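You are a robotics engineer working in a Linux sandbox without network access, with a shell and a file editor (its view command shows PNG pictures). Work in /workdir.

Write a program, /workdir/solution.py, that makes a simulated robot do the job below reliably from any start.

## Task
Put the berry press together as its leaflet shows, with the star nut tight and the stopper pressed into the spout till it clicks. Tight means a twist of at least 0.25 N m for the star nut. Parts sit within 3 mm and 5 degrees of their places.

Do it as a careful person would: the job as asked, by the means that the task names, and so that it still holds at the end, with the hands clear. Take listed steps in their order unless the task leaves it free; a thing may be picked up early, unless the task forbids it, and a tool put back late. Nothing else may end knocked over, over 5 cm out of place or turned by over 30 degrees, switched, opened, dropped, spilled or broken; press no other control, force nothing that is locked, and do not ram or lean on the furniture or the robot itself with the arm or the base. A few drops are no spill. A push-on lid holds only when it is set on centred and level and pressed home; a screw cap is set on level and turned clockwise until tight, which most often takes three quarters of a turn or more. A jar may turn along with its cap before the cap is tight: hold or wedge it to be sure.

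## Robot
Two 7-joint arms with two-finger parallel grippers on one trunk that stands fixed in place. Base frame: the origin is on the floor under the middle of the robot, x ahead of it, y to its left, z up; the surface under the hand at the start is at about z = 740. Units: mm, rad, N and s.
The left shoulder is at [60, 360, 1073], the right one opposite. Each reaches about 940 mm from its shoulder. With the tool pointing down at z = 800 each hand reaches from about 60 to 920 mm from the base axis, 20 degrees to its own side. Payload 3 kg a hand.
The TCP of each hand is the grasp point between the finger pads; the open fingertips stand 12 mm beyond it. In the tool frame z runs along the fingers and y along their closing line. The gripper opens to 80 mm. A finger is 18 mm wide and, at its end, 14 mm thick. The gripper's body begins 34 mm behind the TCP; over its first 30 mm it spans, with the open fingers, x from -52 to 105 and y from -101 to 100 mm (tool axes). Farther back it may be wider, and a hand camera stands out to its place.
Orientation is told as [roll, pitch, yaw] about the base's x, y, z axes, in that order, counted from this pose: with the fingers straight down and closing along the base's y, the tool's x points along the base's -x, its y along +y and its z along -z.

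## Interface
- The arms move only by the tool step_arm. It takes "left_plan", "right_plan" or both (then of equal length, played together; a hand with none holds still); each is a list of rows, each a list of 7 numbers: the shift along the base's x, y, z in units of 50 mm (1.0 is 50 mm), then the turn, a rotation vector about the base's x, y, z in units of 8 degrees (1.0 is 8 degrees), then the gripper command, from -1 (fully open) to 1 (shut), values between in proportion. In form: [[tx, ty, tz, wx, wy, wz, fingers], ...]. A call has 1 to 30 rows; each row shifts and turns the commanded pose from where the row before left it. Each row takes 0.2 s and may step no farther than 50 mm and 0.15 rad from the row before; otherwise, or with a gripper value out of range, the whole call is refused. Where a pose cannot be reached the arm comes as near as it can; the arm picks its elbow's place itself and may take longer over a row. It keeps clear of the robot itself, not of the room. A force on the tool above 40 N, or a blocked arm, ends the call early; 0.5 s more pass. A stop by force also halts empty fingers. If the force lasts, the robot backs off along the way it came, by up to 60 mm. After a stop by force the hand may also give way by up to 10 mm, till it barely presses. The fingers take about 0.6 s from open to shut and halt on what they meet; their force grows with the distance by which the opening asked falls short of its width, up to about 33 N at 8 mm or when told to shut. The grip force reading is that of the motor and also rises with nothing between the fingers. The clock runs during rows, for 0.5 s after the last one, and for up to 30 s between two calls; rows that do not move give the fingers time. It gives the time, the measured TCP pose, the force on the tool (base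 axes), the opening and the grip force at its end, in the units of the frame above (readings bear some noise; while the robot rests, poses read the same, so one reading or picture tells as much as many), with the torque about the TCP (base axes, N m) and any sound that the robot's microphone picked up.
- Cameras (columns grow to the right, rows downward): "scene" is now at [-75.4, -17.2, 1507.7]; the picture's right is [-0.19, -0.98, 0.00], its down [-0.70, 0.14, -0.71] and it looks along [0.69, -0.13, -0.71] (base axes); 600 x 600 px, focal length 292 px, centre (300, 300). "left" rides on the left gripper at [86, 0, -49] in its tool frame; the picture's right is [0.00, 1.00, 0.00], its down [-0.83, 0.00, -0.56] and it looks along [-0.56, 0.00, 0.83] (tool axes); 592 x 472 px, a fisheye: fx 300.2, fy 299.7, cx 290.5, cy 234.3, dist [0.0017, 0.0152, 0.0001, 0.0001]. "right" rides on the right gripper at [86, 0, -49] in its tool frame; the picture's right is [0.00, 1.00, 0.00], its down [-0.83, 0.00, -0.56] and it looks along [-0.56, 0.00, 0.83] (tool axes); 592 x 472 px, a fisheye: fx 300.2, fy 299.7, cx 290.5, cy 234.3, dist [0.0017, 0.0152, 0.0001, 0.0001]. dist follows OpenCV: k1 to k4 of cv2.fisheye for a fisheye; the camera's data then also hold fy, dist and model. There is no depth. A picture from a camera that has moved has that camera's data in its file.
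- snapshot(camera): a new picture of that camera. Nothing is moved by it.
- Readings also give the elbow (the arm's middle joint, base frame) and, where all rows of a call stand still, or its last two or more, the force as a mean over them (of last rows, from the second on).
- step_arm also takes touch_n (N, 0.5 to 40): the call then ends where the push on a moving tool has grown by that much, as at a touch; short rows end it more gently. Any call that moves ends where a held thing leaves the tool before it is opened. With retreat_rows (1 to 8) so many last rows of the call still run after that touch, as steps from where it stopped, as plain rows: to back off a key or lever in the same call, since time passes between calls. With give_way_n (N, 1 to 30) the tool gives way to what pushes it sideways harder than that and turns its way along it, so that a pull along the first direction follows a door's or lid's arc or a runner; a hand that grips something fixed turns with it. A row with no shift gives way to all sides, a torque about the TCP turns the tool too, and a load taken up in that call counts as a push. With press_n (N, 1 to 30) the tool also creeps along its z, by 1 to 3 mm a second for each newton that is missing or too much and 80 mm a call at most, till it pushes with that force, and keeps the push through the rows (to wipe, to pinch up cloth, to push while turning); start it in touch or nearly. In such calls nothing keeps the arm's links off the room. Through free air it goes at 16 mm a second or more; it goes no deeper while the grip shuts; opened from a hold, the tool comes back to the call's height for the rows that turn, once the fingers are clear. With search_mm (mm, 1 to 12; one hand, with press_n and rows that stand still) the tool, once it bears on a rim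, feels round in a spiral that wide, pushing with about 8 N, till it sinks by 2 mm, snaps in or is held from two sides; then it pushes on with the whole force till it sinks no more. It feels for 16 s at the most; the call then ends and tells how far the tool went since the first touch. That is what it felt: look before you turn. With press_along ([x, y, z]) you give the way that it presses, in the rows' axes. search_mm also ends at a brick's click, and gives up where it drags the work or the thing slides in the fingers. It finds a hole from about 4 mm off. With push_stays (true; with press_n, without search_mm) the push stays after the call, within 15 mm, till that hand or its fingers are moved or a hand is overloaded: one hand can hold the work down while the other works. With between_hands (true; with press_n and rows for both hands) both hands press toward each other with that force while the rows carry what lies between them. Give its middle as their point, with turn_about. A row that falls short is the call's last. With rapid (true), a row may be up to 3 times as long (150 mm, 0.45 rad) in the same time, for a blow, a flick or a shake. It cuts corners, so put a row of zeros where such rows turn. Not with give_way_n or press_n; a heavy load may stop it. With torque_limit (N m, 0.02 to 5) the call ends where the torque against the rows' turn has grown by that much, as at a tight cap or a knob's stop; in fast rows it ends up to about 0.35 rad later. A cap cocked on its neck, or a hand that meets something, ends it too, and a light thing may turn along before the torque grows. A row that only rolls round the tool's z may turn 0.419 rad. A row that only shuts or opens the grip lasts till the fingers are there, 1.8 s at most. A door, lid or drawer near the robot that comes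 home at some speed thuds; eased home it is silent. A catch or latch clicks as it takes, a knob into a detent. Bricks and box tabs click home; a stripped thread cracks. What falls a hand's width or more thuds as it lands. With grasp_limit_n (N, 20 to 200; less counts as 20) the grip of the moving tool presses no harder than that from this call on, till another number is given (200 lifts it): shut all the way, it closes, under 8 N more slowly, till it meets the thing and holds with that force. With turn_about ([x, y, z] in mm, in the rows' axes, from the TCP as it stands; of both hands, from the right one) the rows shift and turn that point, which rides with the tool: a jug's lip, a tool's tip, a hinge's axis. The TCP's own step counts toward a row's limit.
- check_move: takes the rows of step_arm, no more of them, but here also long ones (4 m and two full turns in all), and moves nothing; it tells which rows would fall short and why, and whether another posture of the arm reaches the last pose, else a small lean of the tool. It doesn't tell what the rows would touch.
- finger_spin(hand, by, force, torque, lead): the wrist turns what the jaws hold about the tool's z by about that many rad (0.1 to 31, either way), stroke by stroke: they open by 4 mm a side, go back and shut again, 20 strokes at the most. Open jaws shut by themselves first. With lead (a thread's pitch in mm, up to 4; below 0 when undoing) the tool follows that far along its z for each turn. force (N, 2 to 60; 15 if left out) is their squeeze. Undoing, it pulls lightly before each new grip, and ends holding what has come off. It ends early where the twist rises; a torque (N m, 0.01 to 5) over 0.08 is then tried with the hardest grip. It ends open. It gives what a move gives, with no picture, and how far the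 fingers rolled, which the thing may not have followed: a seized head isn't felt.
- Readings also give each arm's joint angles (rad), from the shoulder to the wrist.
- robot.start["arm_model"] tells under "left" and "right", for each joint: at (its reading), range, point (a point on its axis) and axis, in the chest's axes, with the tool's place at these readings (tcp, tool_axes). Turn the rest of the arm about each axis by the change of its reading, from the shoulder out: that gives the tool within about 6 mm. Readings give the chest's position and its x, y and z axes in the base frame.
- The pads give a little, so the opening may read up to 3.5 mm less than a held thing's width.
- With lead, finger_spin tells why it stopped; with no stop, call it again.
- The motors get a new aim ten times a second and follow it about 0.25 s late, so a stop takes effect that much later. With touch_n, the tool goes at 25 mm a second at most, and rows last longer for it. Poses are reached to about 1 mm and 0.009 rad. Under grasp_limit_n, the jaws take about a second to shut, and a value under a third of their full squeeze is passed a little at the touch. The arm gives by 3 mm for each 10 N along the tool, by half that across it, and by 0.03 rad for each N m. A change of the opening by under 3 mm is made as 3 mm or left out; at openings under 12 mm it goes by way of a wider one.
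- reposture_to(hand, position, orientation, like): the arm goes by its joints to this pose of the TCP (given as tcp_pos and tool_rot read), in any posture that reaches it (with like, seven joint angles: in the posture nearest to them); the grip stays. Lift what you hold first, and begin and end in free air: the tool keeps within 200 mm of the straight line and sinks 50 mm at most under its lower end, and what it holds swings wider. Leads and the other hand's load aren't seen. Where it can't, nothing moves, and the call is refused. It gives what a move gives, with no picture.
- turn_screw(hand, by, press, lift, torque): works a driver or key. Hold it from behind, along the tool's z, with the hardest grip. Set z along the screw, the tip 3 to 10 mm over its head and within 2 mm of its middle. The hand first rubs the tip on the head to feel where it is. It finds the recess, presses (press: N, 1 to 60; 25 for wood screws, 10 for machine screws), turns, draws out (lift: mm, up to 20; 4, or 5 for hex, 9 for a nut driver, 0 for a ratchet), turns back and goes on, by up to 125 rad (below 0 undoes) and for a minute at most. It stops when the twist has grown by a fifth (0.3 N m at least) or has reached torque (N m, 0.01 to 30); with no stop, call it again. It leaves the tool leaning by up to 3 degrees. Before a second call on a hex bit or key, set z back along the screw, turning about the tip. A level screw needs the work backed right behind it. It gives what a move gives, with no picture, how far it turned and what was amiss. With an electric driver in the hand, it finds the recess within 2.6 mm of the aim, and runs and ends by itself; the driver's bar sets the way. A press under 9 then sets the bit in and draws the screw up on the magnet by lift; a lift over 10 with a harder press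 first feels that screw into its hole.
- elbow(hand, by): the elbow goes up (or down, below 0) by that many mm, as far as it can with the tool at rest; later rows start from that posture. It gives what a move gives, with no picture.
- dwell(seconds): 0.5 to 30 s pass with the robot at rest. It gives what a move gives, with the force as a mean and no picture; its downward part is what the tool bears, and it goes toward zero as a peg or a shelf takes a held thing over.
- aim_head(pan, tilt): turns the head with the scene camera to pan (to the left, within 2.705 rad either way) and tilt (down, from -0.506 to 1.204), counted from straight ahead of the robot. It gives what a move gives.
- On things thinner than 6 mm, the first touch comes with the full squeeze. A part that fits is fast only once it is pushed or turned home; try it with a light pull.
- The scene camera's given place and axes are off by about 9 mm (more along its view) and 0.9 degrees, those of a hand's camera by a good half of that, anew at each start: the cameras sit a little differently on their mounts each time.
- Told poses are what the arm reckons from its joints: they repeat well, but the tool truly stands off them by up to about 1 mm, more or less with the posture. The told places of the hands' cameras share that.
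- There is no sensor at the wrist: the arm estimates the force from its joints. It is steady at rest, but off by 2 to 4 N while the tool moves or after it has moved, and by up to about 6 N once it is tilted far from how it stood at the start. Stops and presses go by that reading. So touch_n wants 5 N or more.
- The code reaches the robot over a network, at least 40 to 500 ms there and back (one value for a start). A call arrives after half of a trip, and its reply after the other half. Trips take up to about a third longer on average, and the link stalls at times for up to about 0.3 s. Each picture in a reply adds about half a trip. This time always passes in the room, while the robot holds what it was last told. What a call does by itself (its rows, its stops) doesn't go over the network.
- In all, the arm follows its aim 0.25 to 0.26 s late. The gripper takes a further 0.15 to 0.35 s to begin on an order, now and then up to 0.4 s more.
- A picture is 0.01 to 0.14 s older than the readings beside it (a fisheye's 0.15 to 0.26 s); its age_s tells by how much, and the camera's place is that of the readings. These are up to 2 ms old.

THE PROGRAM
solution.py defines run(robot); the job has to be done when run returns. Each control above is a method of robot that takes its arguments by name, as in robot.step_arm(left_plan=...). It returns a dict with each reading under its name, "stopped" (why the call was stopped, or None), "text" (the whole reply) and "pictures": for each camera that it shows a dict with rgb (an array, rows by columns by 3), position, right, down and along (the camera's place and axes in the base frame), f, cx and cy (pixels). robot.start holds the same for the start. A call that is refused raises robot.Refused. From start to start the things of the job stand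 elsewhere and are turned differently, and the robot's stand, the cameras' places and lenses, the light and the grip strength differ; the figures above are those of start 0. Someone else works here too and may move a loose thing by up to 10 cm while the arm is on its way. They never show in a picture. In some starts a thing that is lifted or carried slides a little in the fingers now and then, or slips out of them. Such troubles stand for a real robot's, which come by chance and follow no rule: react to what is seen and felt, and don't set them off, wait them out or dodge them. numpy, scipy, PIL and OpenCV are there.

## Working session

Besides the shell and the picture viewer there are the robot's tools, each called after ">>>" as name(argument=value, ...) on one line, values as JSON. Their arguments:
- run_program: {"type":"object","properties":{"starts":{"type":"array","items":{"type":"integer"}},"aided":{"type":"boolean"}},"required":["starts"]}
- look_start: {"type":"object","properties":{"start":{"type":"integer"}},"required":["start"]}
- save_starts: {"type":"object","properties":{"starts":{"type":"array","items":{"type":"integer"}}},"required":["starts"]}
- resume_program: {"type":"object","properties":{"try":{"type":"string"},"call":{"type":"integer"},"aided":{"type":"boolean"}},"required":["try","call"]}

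Start 0 reads:
time_s: 0.0
left_tcp_pos: [596.2, 228.4, 1105.6]
left_tool_rot: [0.0, 0.0, 0.0]
left_contact_force: [0.0, 0.0, 0.0]
left_torque: [0.0, 0.0, 0.0]
left_gripper_width: 80.1
left_grasp_force: 0.1
left_joint angles: [0.147, -0.01, 0.094, 1.991, 0.002, 1.162, 0.239]
left_elbow: [137.0, 340.9, 1390.1]
right_tcp_pos: [486.3, -177.9, 1091.9]
right_tool_rot: [0.0, 0.0, -0.002]
right_contact_force: [0.0, 0.0, 0.0]
right_torque: [0.0, 0.0, 0.0]
right_gripper_width: 80.1
right_grasp_force: 0.1
right_joint angles: [0.257, -0.271, 0.14, 2.309, 0.042, 1.101, 0.372]
right_elbow: [52.0, -349.8, 1398.9]
chest position: [0.1, 0.1, 1073.2]
chest axes: [[1.0, -0.0002, 0.0], [0.0002, 1.0, 0.0], [0.0, 0.0, 1.0]]
head pan, tilt: [-0.192, 0.789]
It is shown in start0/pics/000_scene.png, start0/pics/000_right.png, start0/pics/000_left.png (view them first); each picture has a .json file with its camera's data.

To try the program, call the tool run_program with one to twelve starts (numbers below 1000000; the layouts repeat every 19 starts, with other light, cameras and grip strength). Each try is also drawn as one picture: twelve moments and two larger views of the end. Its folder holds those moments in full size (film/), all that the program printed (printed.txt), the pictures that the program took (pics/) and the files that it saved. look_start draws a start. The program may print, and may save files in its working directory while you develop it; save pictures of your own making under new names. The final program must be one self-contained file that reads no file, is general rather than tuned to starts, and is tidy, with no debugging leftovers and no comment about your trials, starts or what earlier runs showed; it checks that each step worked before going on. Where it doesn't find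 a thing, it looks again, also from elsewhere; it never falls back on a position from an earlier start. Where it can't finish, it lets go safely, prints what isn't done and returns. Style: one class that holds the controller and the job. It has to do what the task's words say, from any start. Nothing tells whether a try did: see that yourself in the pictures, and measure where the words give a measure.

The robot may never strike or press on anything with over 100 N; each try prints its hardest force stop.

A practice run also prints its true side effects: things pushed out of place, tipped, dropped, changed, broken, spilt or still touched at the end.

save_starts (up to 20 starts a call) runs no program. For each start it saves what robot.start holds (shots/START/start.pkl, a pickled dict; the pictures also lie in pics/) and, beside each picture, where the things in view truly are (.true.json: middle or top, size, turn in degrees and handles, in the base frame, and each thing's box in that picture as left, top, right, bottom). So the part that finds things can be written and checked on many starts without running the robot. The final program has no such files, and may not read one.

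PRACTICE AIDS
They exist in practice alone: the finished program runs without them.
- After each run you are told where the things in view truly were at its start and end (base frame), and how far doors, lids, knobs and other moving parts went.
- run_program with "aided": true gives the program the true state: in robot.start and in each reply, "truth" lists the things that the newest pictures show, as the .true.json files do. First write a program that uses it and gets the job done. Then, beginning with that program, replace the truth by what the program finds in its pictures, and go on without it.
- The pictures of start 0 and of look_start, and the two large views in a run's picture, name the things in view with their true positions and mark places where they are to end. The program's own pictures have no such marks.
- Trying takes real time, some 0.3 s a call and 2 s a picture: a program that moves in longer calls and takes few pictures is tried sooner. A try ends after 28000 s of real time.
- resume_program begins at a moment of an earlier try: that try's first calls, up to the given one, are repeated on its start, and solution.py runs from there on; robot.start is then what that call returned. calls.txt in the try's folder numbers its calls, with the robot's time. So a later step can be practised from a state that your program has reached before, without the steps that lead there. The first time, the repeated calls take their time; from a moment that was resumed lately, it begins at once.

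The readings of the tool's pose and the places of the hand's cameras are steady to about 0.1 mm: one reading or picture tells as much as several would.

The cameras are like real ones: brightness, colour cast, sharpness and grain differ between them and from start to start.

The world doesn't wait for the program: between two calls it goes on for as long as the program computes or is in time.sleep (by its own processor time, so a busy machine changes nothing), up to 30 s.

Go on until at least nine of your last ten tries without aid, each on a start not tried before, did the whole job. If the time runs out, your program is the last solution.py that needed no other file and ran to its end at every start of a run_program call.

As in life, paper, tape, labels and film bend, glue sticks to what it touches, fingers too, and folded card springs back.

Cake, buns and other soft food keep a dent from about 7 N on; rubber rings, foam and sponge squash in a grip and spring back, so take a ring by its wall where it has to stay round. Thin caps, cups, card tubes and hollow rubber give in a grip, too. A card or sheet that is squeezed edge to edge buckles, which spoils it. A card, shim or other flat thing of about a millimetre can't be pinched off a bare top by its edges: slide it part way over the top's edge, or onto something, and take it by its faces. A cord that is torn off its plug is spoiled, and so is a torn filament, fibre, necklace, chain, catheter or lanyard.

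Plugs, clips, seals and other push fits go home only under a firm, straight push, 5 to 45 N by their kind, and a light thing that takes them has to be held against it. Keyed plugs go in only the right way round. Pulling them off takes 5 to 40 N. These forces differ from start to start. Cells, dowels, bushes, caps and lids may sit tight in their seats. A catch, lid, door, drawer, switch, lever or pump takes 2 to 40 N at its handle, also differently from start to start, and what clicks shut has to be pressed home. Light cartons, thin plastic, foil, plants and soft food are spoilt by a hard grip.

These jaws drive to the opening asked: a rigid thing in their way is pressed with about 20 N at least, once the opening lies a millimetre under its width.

```bash
cd /workdir; ls -laR . | head -50; cat start0/pics/*.json; nproc; free -g; python3 -c "import cv2, scipy, numpy, sys; print(cv2.__version__, scipy.__version__, numpy.__version__, sys.version)"; pip list 2>/dev/null
```

```text
.:
total 16
drwxr-xr-x  4 agent agent 4096 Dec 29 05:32 .
drwxr-xr-x 22 root  root  4096 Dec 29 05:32 ..
drwxr-xr-x  2 agent agent 4096 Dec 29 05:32 pics
drwxr-xr-x  3 agent agent 4096 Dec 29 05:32 start0

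./pics:
total 8
drwxr-xr-x 2 agent agent 4096 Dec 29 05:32 .
drwxr-xr-x 4 agent agent 4096 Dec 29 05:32 ..

./start0:
total 12
drwxr-xr-x 3 agent agent 4096 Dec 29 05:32 .
drwxr-xr-x 4 agent agent 4096 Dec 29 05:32 ..
drwxr-xr-x 2 agent agent 4096 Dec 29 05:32 pics

./start0/pics:
total 1228
drwxr-xr-x 2 agent agent   4096 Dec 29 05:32 .
drwxr-xr-x 3 agent agent   4096 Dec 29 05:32 ..
-rw-r--r-- 1 agent agent    269 Jan  1  1970 000_left.json
-rw-r--r-- 1 agent agent 340500 Jan  1  1970 000_left.png
-rw-r--r-- 1 agent agent    269 Jan  1  1970 000_right.json
-rw-r--r-- 1 agent agent 369296 Jan  1  1970 000_right.png
-rw-r--r-- 1 agent agent    195 Jan  1  1970 000_scene.json
-rw-r--r-- 1 agent agent 520024 Jan  1  1970 000_scene.png
{"position": [509.5, 227.6, 1154.7], "right": [-0.0006, 1.0, 0.0013], "down": [0.8267, -0.0002, 0.5627], "along": [0.5627, 0.0014, -0.8267], "f": 300.2, "cx": 290.5, "cy": 234.3, "fy": 299.7, "dist": [0.0017, 0.0152, 0.0001, 0.0001], "model": "fisheye", "age_s": 0.235}{"position": [399.8, -176.6, 1141.1], "right": [-0.0001, 1.0, 0.0019], "down": [0.8267, -0.0009, 0.5627], "along": [0.5627, 0.0016, -0.8267], "f": 300.2, "cx": 290.5, "cy": 234.3, "fy": 299.7, "dist": [0.0017, 0.0152, 0.0001, 0.0001], "model": "fisheye", "age_s": 0.23}{"position": [-75.4, -17.2, 1507.7], "right": [-0.1906, -0.9817, 0.0], "down": [-0.696, 0.1351, -0.7052], "along": [0.6923, -0.1344, -0.709], "f": 292.2, "cx": 300.0, "cy": 300.0, "age_s": 0.016}2
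               total        used        free      shared  buff/cache   available
Mem:               3           0           3           0           0           3
Swap:              0           0           0
4.12.0 1.16.1 2.3.5 3.13.15 (main, Aug  5 2026, 12:25:43) [GCC 15.3.0]
```

View /workdir/start0/pics/000_scene.png

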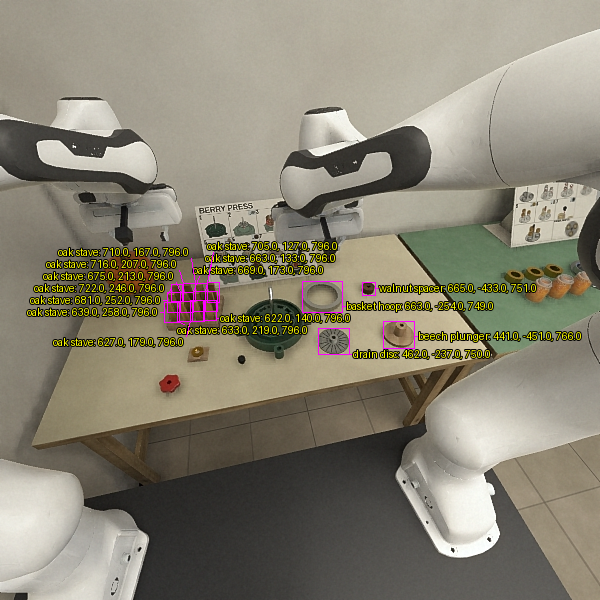

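View /workdir/start0/pics/000_right.png

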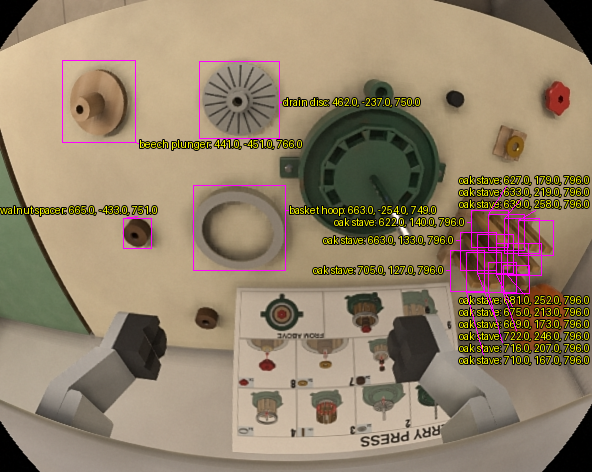

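View /workdir/start0/pics/000_left.png

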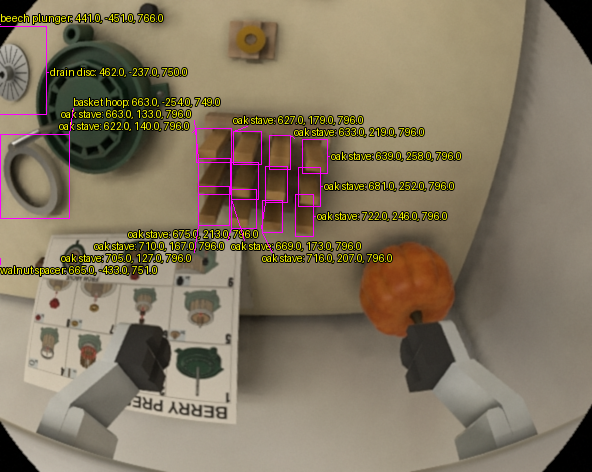

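>>> save_starts(starts=[0,1,2,3,4,5,6,7,8,9,10,11,12,13,14,15,16,17,18])

```text
shots/0: start.pkl, pics/000_scene.true.json, pics/000_right.true.json, pics/000_left.true.json
shots/1: start.pkl, pics/000_scene.true.json, pics/000_right.true.json, pics/000_left.true.json
shots/2: start.pkl, pics/000_scene.true.json, pics/000_right.true.json, pics/000_left.true.json
shots/3: start.pkl, pics/000_scene.true.json, pics/000_right.true.json, pics/000_left.true.json
shots/4: start.pkl, pics/000_scene.true.json, pics/000_right.true.json, pics/000_left.true.json
shots/5: start.pkl, pics/000_scene.true.json, pics/000_right.true.json, pics/000_left.true.json
shots/6: start.pkl, pics/000_scene.true.json, pics/000_right.true.json, pics/000_left.true.json
shots/7: start.pkl, pics/000_scene.true.json, pics/000_right.true.json, pics/000_left.true.json
shots/8: start.pkl, pics/000_scene.true.json, pics/000_right.true.json, pics/000_left.true.json
shots/9: start.pkl, pics/000_scene.true.json, pics/000_right.true.json, pics/000_left.true.json
shots/10: start.pkl, pics/000_scene.true.json, pics/000_right.true.json, pics/000_left.true.json
shots/11: start.pkl, pics/000_scene.true.json, pics/000_right.true.json, pics/000_left.true.json
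shots/12: start.pkl, pics/000_scene.true.json, pics/000_right.true.json, pics/000_left.true.json
shots/13: start.pkl, pics/000_scene.true.json, pics/000_right.true.json, pics/000_left.true.json
shots/14: start.pkl, pics/000_scene.true.json, pics/000_right.true.json, pics/000_left.true.json
shots/15: start.pkl, pics/000_scene.true.json, pics/000_right.true.json, pics/000_left.true.json
shots/16: start.pkl, pics/000_scene.true.json, pics/000_right.true.json, pics/000_left.true.json
shots/17: start.pkl, pics/000_scene.true.json, pics/000_right.true.json, pics/000_left.true.json
shots/18: start.pkl, pics/000_scene.true.json, pics/000_right.true.json, pics/000_left.true.json
```

```bash
cd /workdir; ls shots/0 shots/0/pics; cat shots/0/pics/000_scene.true.json; echo; python3 -c "
import pickle
d=pickle.load(open('shots/0/start.pkl','rb'))
for k,v in d.items():
    if k=='pictures':
        for c,p in v.items(): print(c,{a:(b if a!='rgb' else b.shape) for a,b in p.items()})
    else: print(k,':',v)
"
```

```text
shots/0:
pics
start.pkl

shots/0/pics:
000_left.json
000_left.png
000_left.true.json
000_right.json
000_right.png
000_right.true.json
000_scene.json
000_scene.png
000_scene.true.json
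{"time_s": 0.0, "things": [{"name": "oak stave", "centre": [639.0, 258.0, 796.0], "size": [22.0, 12.0, 100.0], "yaw": -98.0, "tilt": 0, "foot_top_z": [746.0, 846.0], "box": [164, 302, 179, 322]}, {"name": "oak stave", "centre": [633.0, 219.0, 796.0], "size": [22.0, 12.0, 100.0], "yaw": -98.0, "tilt": 0, "foot_top_z": [746.0, 846.0], "box": [177, 301, 192, 321]}, {"name": "oak stave", "centre": [627.0, 179.0, 796.0], "size": [22.0, 12.0, 100.0], "yaw": -98.0, "tilt": 0, "foot_top_z": [746.0, 846.0], "box": [190, 300, 204, 321]}, {"name": "oak stave", "centre": [622.0, 140.0, 796.0], "size": [22.0, 12.0, 100.0], "yaw": -98.0, "tilt": 0, "foot_top_z": [746.0, 846.0], "box": [203, 300, 216, 320]}, {"name": "oak stave", "centre": [681.0, 252.0, 796.0], "size": [22.0, 12.0, 100.0], "yaw": -98.0, "tilt": 0, "foot_top_z": [746.0, 846.0], "box": [167, 292, 180, 312]}, {"name": "oak stave", "centre": [675.0, 213.0, 796.0], "size": [22.0, 12.0, 100.0], "yaw": -98.0, "tilt": 0, "foot_top_z": [746.0, 846.0], "box": [180, 292, 193, 312]}, {"name": "oak stave", "centre": [669.0, 173.0, 796.0], "size": [22.0, 12.0, 100.0], "yaw": -98.0, "tilt": 0, "foot_top_z": [746.0, 846.0], "box": [193, 291, 205, 311]}, {"name": "oak stave", "centre": [663.0, 133.0, 796.0], "size": [22.0, 12.0, 100.0], "yaw": -98.0, "tilt": 0, "foot_top_z": [746.0, 846.0], "box": [205, 291, 217, 311]}, {"name": "oak stave", "centre": [722.0, 246.0, 796.0], "size": [22.0, 12.0, 100.0], "yaw": -98.0, "tilt": 0, "foot_top_z": [746.0, 846.0], "box": [171, 284, 182, 301]}, {"name": "oak stave", "centre": [716.0, 207.0, 796.0], "size": [22.0, 12.0, 100.0], "yaw": -98.0, "tilt": 0, "foot_top_z": [746.0, 846.0], "box": [183, 283, 195, 301]}, {"name": "oak stave", "centre": [710.0, 167.0, 796.0], "size": [22.0, 12.0, 100.0],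 "yaw": -98.0, "tilt": 0, "foot_top_z": [746.0, 846.0], "box": [195, 283, 207, 300]}, {"name": "oak stave", "centre": [705.0, 127.0, 796.0], "size": [22.0, 12.0, 100.0], "yaw": -98.0, "tilt": 0, "foot_top_z": [746.0, 846.0], "box": [207, 282, 219, 302]}, {"name": "drain disc", "centre": [462.0, -237.0, 750.0], "size": [100.0, 100.0, 21.0], "yaw": 135.0, "tilt": 0, "foot_top_z": [740.0, 761.0], "box": [318, 328, 349, 354]}, {"name": "beech plunger", "centre": [441.0, -451.0, 766.0], "size": [98.0, 98.0, 52.0], "yaw": 154.0, "tilt": 0, "foot_top_z": [740.0, 792.0], "box": [383, 321, 414, 348]}, {"name": "basket hoop", "centre": [663.0, -254.0, 749.0], "size": [146.0, 146.0, 19.0], "yaw": 119.0, "tilt": 0, "foot_top_z": [740.0, 759.0], "box": [302, 281, 342, 312]}, {"name": "walnut spacer", "centre": [665.0, -433.0, 751.0], "size": [46.0, 46.0, 22.0], "yaw": -83.0, "tilt": 0, "foot_top_z": [740.0, 762.0], "box": [362, 282, 375, 295]}]}
stopped : None
text : time_s: 0.0
left_tcp_pos: [596.2, 228.4, 1105.6]
left_tool_rot: [0.0, 0.0, 0.0]
left_contact_force: [0.0, 0.0, 0.0]
left_torque: [0.0, 0.0, 0.0]
left_gripper_width: 80.1
left_grasp_force: 0.1
left_joint angles: [0.147, -0.01, 0.094, 1.991, 0.002, 1.162, 0.239]
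left_elbow: [137.0, 340.9, 1390.1]
right_tcp_pos: [486.3, -177.9, 1091.9]
right_tool_rot: [0.0, 0.0, -0.002]
right_contact_force: [0.0, 0.0, 0.0]
right_torque: [0.0, 0.0, 0.0]
right_gripper_width: 80.1
right_grasp_force: 0.1
right_joint angles: [0.257, -0.271, 0.14, 2.309, 0.042, 1.101, 0.372]
right_elbow: [52.0, -349.8, 1398.9]
chest position: [0.1, 0.1, 1073.2]
chest axes: [[1.0, -0.0002, 0.0], [0.0002, 1.0, 0.0], [0.0, 0.0, 1.0]]
head pan, tilt: [-0.192, 0.789]
time_s : 0.0
left_tcp_pos : [596.2, 228.4, 1105.6]
left_tool_rot : [0.0, 0.0, 0.0]
left_contact_force : [0.0, 0.0, 0.0]
left_torque : [0.0, 0.0, 0.0]
left_gripper_width : 80.1
left_grasp_force : 0.1
left_joint angles : [0.147, -0.01, 0.094, 1.991, 0.002, 1.162, 0.239]
left_elbow : [137.0, 340.9, 1390.1]
right_tcp_pos : [486.3, -177.9, 1091.9]
right_tool_rot : [0.0, 0.0, -0.002]
right_contact_force : [0.0, 0.0, 0.0]
right_torque : [0.0, 0.0, 0.0]
right_gripper_width : 80.1
right_grasp_force : 0.1
right_joint angles : [0.257, -0.271, 0.14, 2.309, 0.042, 1.101, 0.372]
right_elbow : [52.0, -349.8, 1398.9]
chest position : [0.1, 0.1, 1073.2]
chest axes : [[1.0, -0.0002, 0.0], [0.0002, 1.0, 0.0], [0.0, 0.0, 1.0]]
head pan, tilt : [-0.192, 0.789]
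scene {'position': array([ -75.4,  -17.2, 1507.7]), 'right': array([-0.1906, -0.9817,  0.    ]), 'down': array([-0.696 ,  0.1351, -0.7052]), 'along': array([ 0.6923, -0.1344, -0.709 ]), 'f': 292.2, 'cx': 300.0, 'cy': 300.0, 'age_s': 0.016, 'rgb': (600, 600, 3)}
right {'position': array([ 399.8, -176.6, 1141.1]), 'right': array([-1.0e-04,  1.0e+00,  1.9e-03]), 'down': array([ 0.8267, -0.0009,  0.5627]), 'along': array([ 0.5627,  0.0016, -0.8267]), 'f': 300.2, 'cx': 290.5, 'cy': 234.3, 'fy': 299.7, 'dist': array([0.0017, 0.0152, 0.0001, 0.0001]), 'model': 'fisheye', 'age_s': 0.23, 'rgb': (472, 592, 3)}
left {'position': array([ 509.5,  227.6, 1154.7]), 'right': array([-6.0e-04,  1.0e+00,  1.3e-03]), 'down': array([ 8.267e-01, -2.000e-04,  5.627e-01]), 'along': array([ 0.5627,  0.0014, -0.8267]), 'f': 300.2, 'cx': 290.5, 'cy': 234.3, 'fy': 299.7, 'dist': array([0.0017, 0.0152, 0.0001, 0.0001]), 'model': 'fisheye', 'age_s': 0.235, 'rgb': (472, 592, 3)}
arm_model : {'left': {'at': [0.14608, -0.01065, 0.0939, 1.99055, 0.00105, 1.16204, 0.23963], 'range': [[-2.86234, 2.86234], [-1.72788, 1.72788], [-2.86234, 2.86234], [0.10472, 3.03687], [-2.86234, 2.86234], [-0.57596, 3.12414], [-3.64774, 2.07694]], 'point': [[60.0, 360.0, 0.0], [60.0, 360.0, 0.0], [56.6, 360.5, 316.0], [136.8, 340.9, 316.9], [510.9, 249.3, 239.8], [510.9, 249.3, 239.8], [596.3, 228.5, 132.8]], 'axis': [[0.0, 0.0, -1.0], [0.1456, 0.9893, 0.0], [0.0106, -0.0016, -0.9999], [0.2378, 0.9713, 0.001], [-0.8912, 0.2178, 0.3978], [0.2374, 0.9714, 0.0], [0.0003, -0.0001, 1.0]], 'slides': [False, False, False, False, False, False, False], 'tcp': [596.3, 228.5, 32.8], 'tool_axes': [[-1.0, 0.0001, 0.0003], [0.0001, 1.0, 0.0001], [-0.0003, 0.0001, -1.0]]}, 'right': {'at': [0.25587, -0.27035, 0.13893, 2.30872, 0.04224, 1.10148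, 0.37176], 'range': [[-2.86234, 2.86234], [-1.72788, 1.72788], [-2.86234, 2.86234], [0.10472, 3.03687], [-2.86234, 2.86234], [-0.57596, 3.12414], [-3.64774, 2.07694]], 'point': [[60.0, -360.0, 0.0], [60.0, -360.0, 0.0], [-21.7, -381.4, 304.5], [51.6, -350.4, 326.3], [404.3, -209.5, 226.1], [404.3, -209.5, 226.1], [486.2, -177.6, 119.0]], 'axis': [[0.0, 0.0, 1.0], [-0.2531, 0.9674, 0.0], [-0.2584, -0.0676, 0.9637], [-0.3798, 0.9243, -0.037], [0.831, 0.3234, -0.4526], [-0.3623, 0.9321, 0.0007], [-0.0006, 0.0006, -1.0]], 'slides': [False, False, False, False, False, False, False], 'tcp': [486.2, -177.5, 19.0], 'tool_axes': [[-1.0, 0.001, 0.0006], [0.001, 1.0, 0.0006], [-0.0006, 0.0006, -1.0]]}}
```

View /workdir/shots/0/pics/000_scene.png

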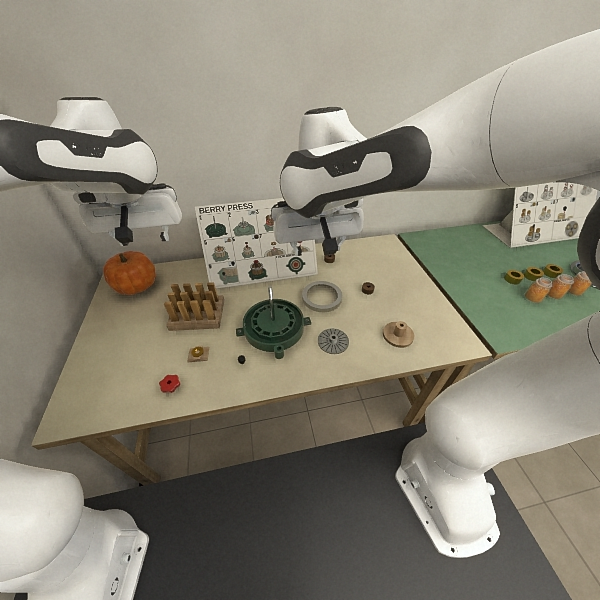

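```bash
cd /workdir; mkdir -p view; python3 -c "
import cv2, numpy as np, json
for g,(a,b) in enumerate([(0,6),(6,12),(12,18)]):
    ims=[]
    for s in range(a,b):
        im=cv2.imread(f'shots/{s}/pics/000_scene.png')[150:470,40:560]
        im=cv2.resize(im,None,fx=1.6,fy=1.6,interpolation=cv2.INTER_CUBIC)
        cv2.putText(im,str(s),(10,30),0,1,(0,0,255),2)
        ims.append(im)
    cv2.imwrite(f'view/m{g}.png',np.vstack([np.hstack(ims[i:i+2]) for i in (0,2,4)]))
import pickle
for s in range(19):
    seen={}
    for c in ('scene','left','right'):
        for t in json.load(open(f'shots/{s}/pics/000_{c}.true.json'))['things']:
            seen[(t['name'],tuple(t['centre']))]=t
    d=pickle.load(open(f'shots/{s}/start.pkl','rb'))
    print(s,d['left_tcp_pos'],d['right_tcp_pos'],d['chest position'],d['head pan, tilt'])
    st=[t for t in seen.values() if t['name']=='oak stave']
    print('   staves',len(st),np.mean([t['centre'] for t in st],0),st[0]['size'],st[0]['yaw'])
    for t in seen.values():
        if t['name']!='oak stave': print('   ',t['name'],t['centre'],t['size'],t['yaw'],t['foot_top_z'])
"
```

```text
0 [596.2, 228.4, 1105.6] [486.3, -177.9, 1091.9] [0.1, 0.1, 1073.2] [-0.192, 0.789]
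   staves 12 [671.83333333 192.83333333 796.        ] [22.0, 12.0, 100.0] -98.0
    drain disc [462.0, -237.0, 750.0] [100.0, 100.0, 21.0] 135.0 [740.0, 761.0]
    beech plunger [441.0, -451.0, 766.0] [98.0, 98.0, 52.0] 154.0 [740.0, 792.0]
    basket hoop [663.0, -254.0, 749.0] [146.0, 146.0, 19.0] 119.0 [740.0, 759.0]
    walnut spacer [665.0, -433.0, 751.0] [46.0, 46.0, 22.0] -83.0 [740.0, 762.0]
1 [416.7, 379.7, 1131.5] [405.9, -62.3, 1100.4] [0.1, -0.1, 1072.8] [0.052, 0.726]
   staves 12 [677.25       384.33333333 796.        ] [22.0, 12.0, 100.0] -88.0
    drain disc [490.0, -250.0, 750.0] [100.0, 100.0, 21.0] 38.0 [740.0, 761.0]
    beech plunger [699.0, -322.0, 766.0] [98.0, 98.0, 52.0] -19.0 [740.0, 792.0]
    basket hoop [666.0, -80.0, 749.0] [146.0, 146.0, 19.0] -85.0 [740.0, 759.0]
    walnut spacer [432.0, 29.0, 751.0] [46.0, 46.0, 22.0] -150.0 [740.0, 762.0]
2 [461.2, 336.0, 1102.5] [407.9, -39.5, 1095.8] [-0.0, -0.1, 1073.1] [0.017, 0.951]
   staves 12 [549.41666667 358.16666667 796.        ] [22.0, 12.0, 100.0] -78.0
    drain disc [597.0, -101.0, 750.0] [100.0, 100.0, 21.0] -104.0 [740.0, 761.0]
    beech plunger [366.0, -174.0, 766.0] [98.0, 98.0, 52.0] -50.0 [740.0, 792.0]
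    basket hoop [547.0, -284.0, 749.0] [146.0, 146.0, 19.0] -178.0 [740.0, 759.0]
    walnut spacer [627.0, 0.0, 751.0] [46.0, 46.0, 22.0] -87.0 [740.0, 762.0]
3 [487.3, 468.2, 1163.8] [560.1, -8.4, 1097.2] [0.0, 0.0, 1073.0] [0.066, 0.929]
   staves 12 [540.83333333 372.66666667 796.        ] [22.0, 12.0, 100.0] -117.0
    drain disc [348.0, 23.0, 750.0] [100.0, 100.0, 21.0] 140.0 [740.0, 761.0]
    beech plunger [400.0, -227.0, 766.0] [98.0, 98.0, 52.0] 121.0 [740.0, 792.0]
    basket hoop [607.0, -113.0, 749.0] [146.0, 146.0, 19.0] -73.0 [740.0, 759.0]
    walnut spacer [679.0, 135.0, 751.0] [46.0, 46.0, 22.0] 88.0 [740.0, 762.0]
4 [601.1, 331.6, 1124.0] [517.0, -124.2, 1094.1] [-0.0, 0.1, 1073.0] [-0.15, 0.819]
   staves 12 [664.5 208.5 796. ] [22.0, 12.0, 100.0] -112.0
    drain disc [416.0, -103.0, 750.0] [100.0, 100.0, 21.0] -163.0 [740.0, 761.0]
    beech plunger [470.0, -312.0, 766.0] [98.0, 98.0, 52.0] 137.0 [740.0, 792.0]
    basket hoop [670.0, -243.0, 749.0] [146.0, 146.0, 19.0] -5.0 [740.0, 759.0]
    walnut spacer [567.0, -469.0, 751.0] [46.0, 46.0, 22.0] -27.0 [740.0, 762.0]
5 [502.1, 398.1, 1085.5] [678.6, -144.7, 1083.4] [-0.0, -0.0, 1073.0] [-0.016, 1.045]
   staves 12 [553.16666667 248.5        796.        ] [22.0, 12.0, 100.0] -106.0
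    drain disc [257.0, 85.0, 750.0] [100.0, 100.0, 21.0] 145.0 [740.0, 761.0]
    beech plunger [354.0, -391.0, 766.0] [98.0, 98.0, 52.0] -4.0 [740.0, 792.0]
    basket hoop [647.0, -352.0, 749.0] [146.0, 146.0, 19.0] -105.0 [740.0, 759.0]
    walnut spacer [408.0, -139.0, 751.0] [46.0, 46.0, 22.0] 48.0 [740.0, 762.0]
6 [496.7, 328.4, 1086.9] [556.5, -72.8, 1126.3] [0.0, -0.1, 1073.1] [-0.005, 0.853]
   staves 12 [522.58333333 315.33333333 796.        ] [22.0, 12.0, 100.0] -95.0
    drain disc [321.0, -72.0, 750.0] [100.0, 100.0, 21.0] -101.0 [740.0, 761.0]
    beech plunger [384.0, -226.0, 766.0] [98.0, 98.0, 52.0] 167.0 [740.0, 792.0]
    basket hoop [599.0, -186.0, 749.0] [146.0, 146.0, 19.0] -21.0 [740.0, 759.0]
    walnut spacer [747.0, -347.0, 751.0] [46.0, 46.0, 22.0] 39.0 [740.0, 762.0]
7 [473.2, 335.4, 1155.1] [627.3, -200.7, 1148.7] [0.0, 0.0, 1073.0] [-0.019, 0.953]
   staves 12 [580.25 246.75 796.  ] [22.0, 12.0, 100.0] -70.0
    drain disc [341.0, -138.0, 750.0] [100.0, 100.0, 21.0] 135.0 [740.0, 761.0]
    beech plunger [356.0, -298.0, 766.0] [98.0, 98.0, 52.0] 119.0 [740.0, 792.0]
    basket hoop [566.0, -147.0, 749.0] [146.0, 146.0, 19.0] -82.0 [740.0, 759.0]
    walnut spacer [599.0, -395.0, 751.0] [46.0, 46.0, 22.0] -95.0 [740.0, 762.0]
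8 [403.2, 329.7, 1081.4] [685.7, -115.4, 1081.6] [-0.1, 0.0, 1073.0] [-0.026, 0.876]
   staves 12 [573.08333333 332.66666667 796.        ] [22.0, 12.0, 100.0] -87.0
    drain disc [382.0, -182.0, 750.0] [100.0, 100.0, 21.0] -133.0 [740.0, 761.0]
    beech plunger [397.0, -415.0, 766.0] [98.0, 98.0, 52.0] -10.0 [740.0, 792.0]
    basket hoop [562.0, -218.0, 749.0] [146.0, 146.0, 19.0] -74.0 [740.0, 759.0]
    walnut spacer [641.0, -374.0, 751.0] [46.0, 46.0, 22.0] 14.0 [740.0, 762.0]
9 [576.0, 333.2, 1073.9] [496.6, -137.5, 1166.6] [-0.1, 0.1, 1073.1] [-0.098, 0.744]
   staves 12 [557.         252.33333333 796.        ] [22.0, 12.0, 100.0] -92.0
    drain disc [398.0, -163.0, 750.0] [100.0, 100.0, 21.0] 117.0 [740.0, 761.0]
    beech plunger [644.0, -429.0, 766.0] [98.0, 98.0, 52.0] -170.0 [740.0, 792.0]
    basket hoop [680.0, -234.0, 749.0] [146.0, 146.0, 19.0] 10.0 [740.0, 759.0]
    walnut spacer [863.0, -317.0, 751.0] [46.0, 46.0, 22.0] 29.0 [740.0, 762.0]
10 [480.2, 499.0, 1096.7] [584.3, -8.9, 1084.3] [-0.1, 0.0, 1073.0] [0.075, 0.846]
   staves 12 [552.91666667 422.25       796.        ] [22.0, 12.0, 100.0] -65.0
    drain disc [316.0, 12.0, 750.0] [100.0, 100.0, 21.0] 139.0 [740.0, 761.0]
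    beech plunger [378.0, -130.0, 766.0] [98.0, 98.0, 52.0] -89.0 [740.0, 792.0]
    basket hoop [549.0, -50.0, 749.0] [146.0, 146.0, 19.0] 79.0 [740.0, 759.0]
    walnut spacer [581.0, -279.0, 751.0] [46.0, 46.0, 22.0] -50.0 [740.0, 762.0]
11 [491.1, 192.9, 1095.3] [661.4, -195.6, 1145.5] [0.0, -0.2, 1072.8] [-0.192, 0.951]
   staves 12 [565.83333333 173.25       796.        ] [22.0, 12.0, 100.0] -100.0
    drain disc [456.0, -267.0, 750.0] [100.0, 100.0, 21.0] -155.0 [740.0, 761.0]
    beech plunger [421.0, -440.0, 766.0] [98.0, 98.0, 52.0] -125.0 [740.0, 792.0]
    basket hoop [633.0, -348.0, 749.0] [146.0, 146.0, 19.0] -97.0 [740.0, 759.0]
    walnut spacer [776.0, -386.0, 751.0] [46.0, 46.0, 22.0] -161.0 [740.0, 762.0]
12 [369.3, 399.2, 1137.3] [406.1, -59.7, 1082.5] [-0.1, 0.1, 1073.1] [0.061, 0.934]
   staves 12 [589.         357.08333333 796.        ] [22.0, 12.0, 100.0] -102.0
    drain disc [391.0, -76.0, 750.0] [100.0, 100.0, 21.0] -65.0 [740.0, 761.0]
    beech plunger [362.0, -223.0, 766.0] [98.0, 98.0, 52.0] 3.0 [740.0, 792.0]
    basket hoop [600.0, -130.0, 749.0] [146.0, 146.0, 19.0] -175.0 [740.0, 759.0]
    walnut spacer [455.0, -340.0, 751.0] [46.0, 46.0, 22.0] 178.0 [740.0, 762.0]
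13 [466.6, 258.0, 1105.8] [537.0, -160.9, 1131.6] [0.1, 0.0, 1073.1] [-0.229, 0.977]
   staves 12 [544.5 220.5 796. ] [22.0, 12.0, 100.0] -61.0
    drain disc [381.0, -220.0, 750.0] [100.0, 100.0, 21.0] -15.0 [740.0, 761.0]
    beech plunger [277.0, -437.0, 766.0] [98.0, 98.0, 52.0] 178.0 [740.0, 792.0]
    basket hoop [565.0, -218.0, 749.0] [146.0, 146.0, 19.0] -88.0 [740.0, 759.0]
    walnut spacer [410.0, -356.0, 751.0] [46.0, 46.0, 22.0] 43.0 [740.0, 762.0]
14 [518.7, 241.7, 1103.9] [623.6, -168.8, 1101.4] [-0.1, 0.1, 1073.0] [-0.075, 0.887]
   staves 12 [621.16666667 223.16666667 796.        ] [22.0, 12.0, 100.0] -128.0
    drain disc [493.0, -240.0, 750.0] [100.0, 100.0, 21.0] -72.0 [740.0, 761.0]
    beech plunger [454.0, -396.0, 766.0] [98.0, 98.0, 52.0] -147.0 [740.0, 792.0]
    basket hoop [662.0, -245.0, 749.0] [146.0, 146.0, 19.0] -12.0 [740.0, 759.0]
    walnut spacer [691.0, -104.0, 751.0] [46.0, 46.0, 22.0] 21.0 [740.0, 762.0]
15 [514.2, 283.7, 1064.9] [637.6, -144.1, 1099.6] [0.1, 0.1, 1073.1] [-0.082, 0.859]
   staves 12 [659.66666667 223.66666667 796.        ] [22.0, 12.0, 100.0] -66.0
    drain disc [382.0, -135.0, 750.0] [100.0, 100.0, 21.0] -37.0 [740.0, 761.0]
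    beech plunger [501.0, -454.0, 766.0] [98.0, 98.0, 52.0] -18.0 [740.0, 792.0]
    basket hoop [625.0, -217.0, 749.0] [146.0, 146.0, 19.0] -79.0 [740.0, 759.0]
    walnut spacer [491.0, -154.0, 751.0] [46.0, 46.0, 22.0] -87.0 [740.0, 762.0]
16 [591.5, 283.1, 1158.2] [610.8, -248.4, 1131.9] [-0.1, -0.0, 1072.9] [-0.012, 0.852]
   staves 12 [632.58333333 187.83333333 796.        ] [22.0, 12.0, 100.0] -51.0
    drain disc [431.0, -202.0, 750.0] [100.0, 100.0, 21.0] 31.0 [740.0, 761.0]
    beech plunger [580.0, -446.0, 766.0] [98.0, 98.0, 52.0] -89.0 [740.0, 792.0]
    basket hoop [632.0, -231.0, 749.0] [146.0, 146.0, 19.0] -66.0 [740.0, 759.0]
    walnut spacer [770.0, -340.0, 751.0] [46.0, 46.0, 22.0] -93.0 [740.0, 762.0]
17 [386.2, 403.8, 1107.9] [585.1, -84.7, 1128.8] [0.0, -0.1, 1073.1] [0.068, 0.738]
   staves 12 [642.41666667 333.25       796.        ] [22.0, 12.0, 100.0] -106.0
    drain disc [429.0, -58.0, 750.0] [100.0, 100.0, 21.0] -55.0 [740.0, 761.0]
    beech plunger [439.0, -335.0, 766.0] [98.0, 98.0, 52.0] 122.0 [740.0, 792.0]
    basket hoop [609.0, -174.0, 749.0] [146.0, 146.0, 19.0] -97.0 [740.0, 759.0]
    walnut spacer [685.0, -320.0, 751.0] [46.0, 46.0, 22.0] 12.0 [740.0, 762.0]
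18 [431.3, 421.4, 1168.5] [639.6, -98.0, 1100.0] [0.0, 0.0, 1072.9] [0.065, 0.867]
   staves 12 [705.25 400.5  796.  ] [22.0, 12.0, 100.0] -103.0
    drain disc [487.0, -53.0, 750.0] [100.0, 100.0, 21.0] -161.0 [740.0, 761.0]
    beech plunger [517.0, -271.0, 766.0] [98.0, 98.0, 52.0] 33.0 [740.0, 792.0]
    basket hoop [721.0, -54.0, 749.0] [146.0, 146.0, 19.0] -128.0 [740.0, 759.0]
    walnut spacer [925.0, -174.0, 751.0] [46.0, 46.0, 22.0] -29.0 [740.0, 762.0]
```

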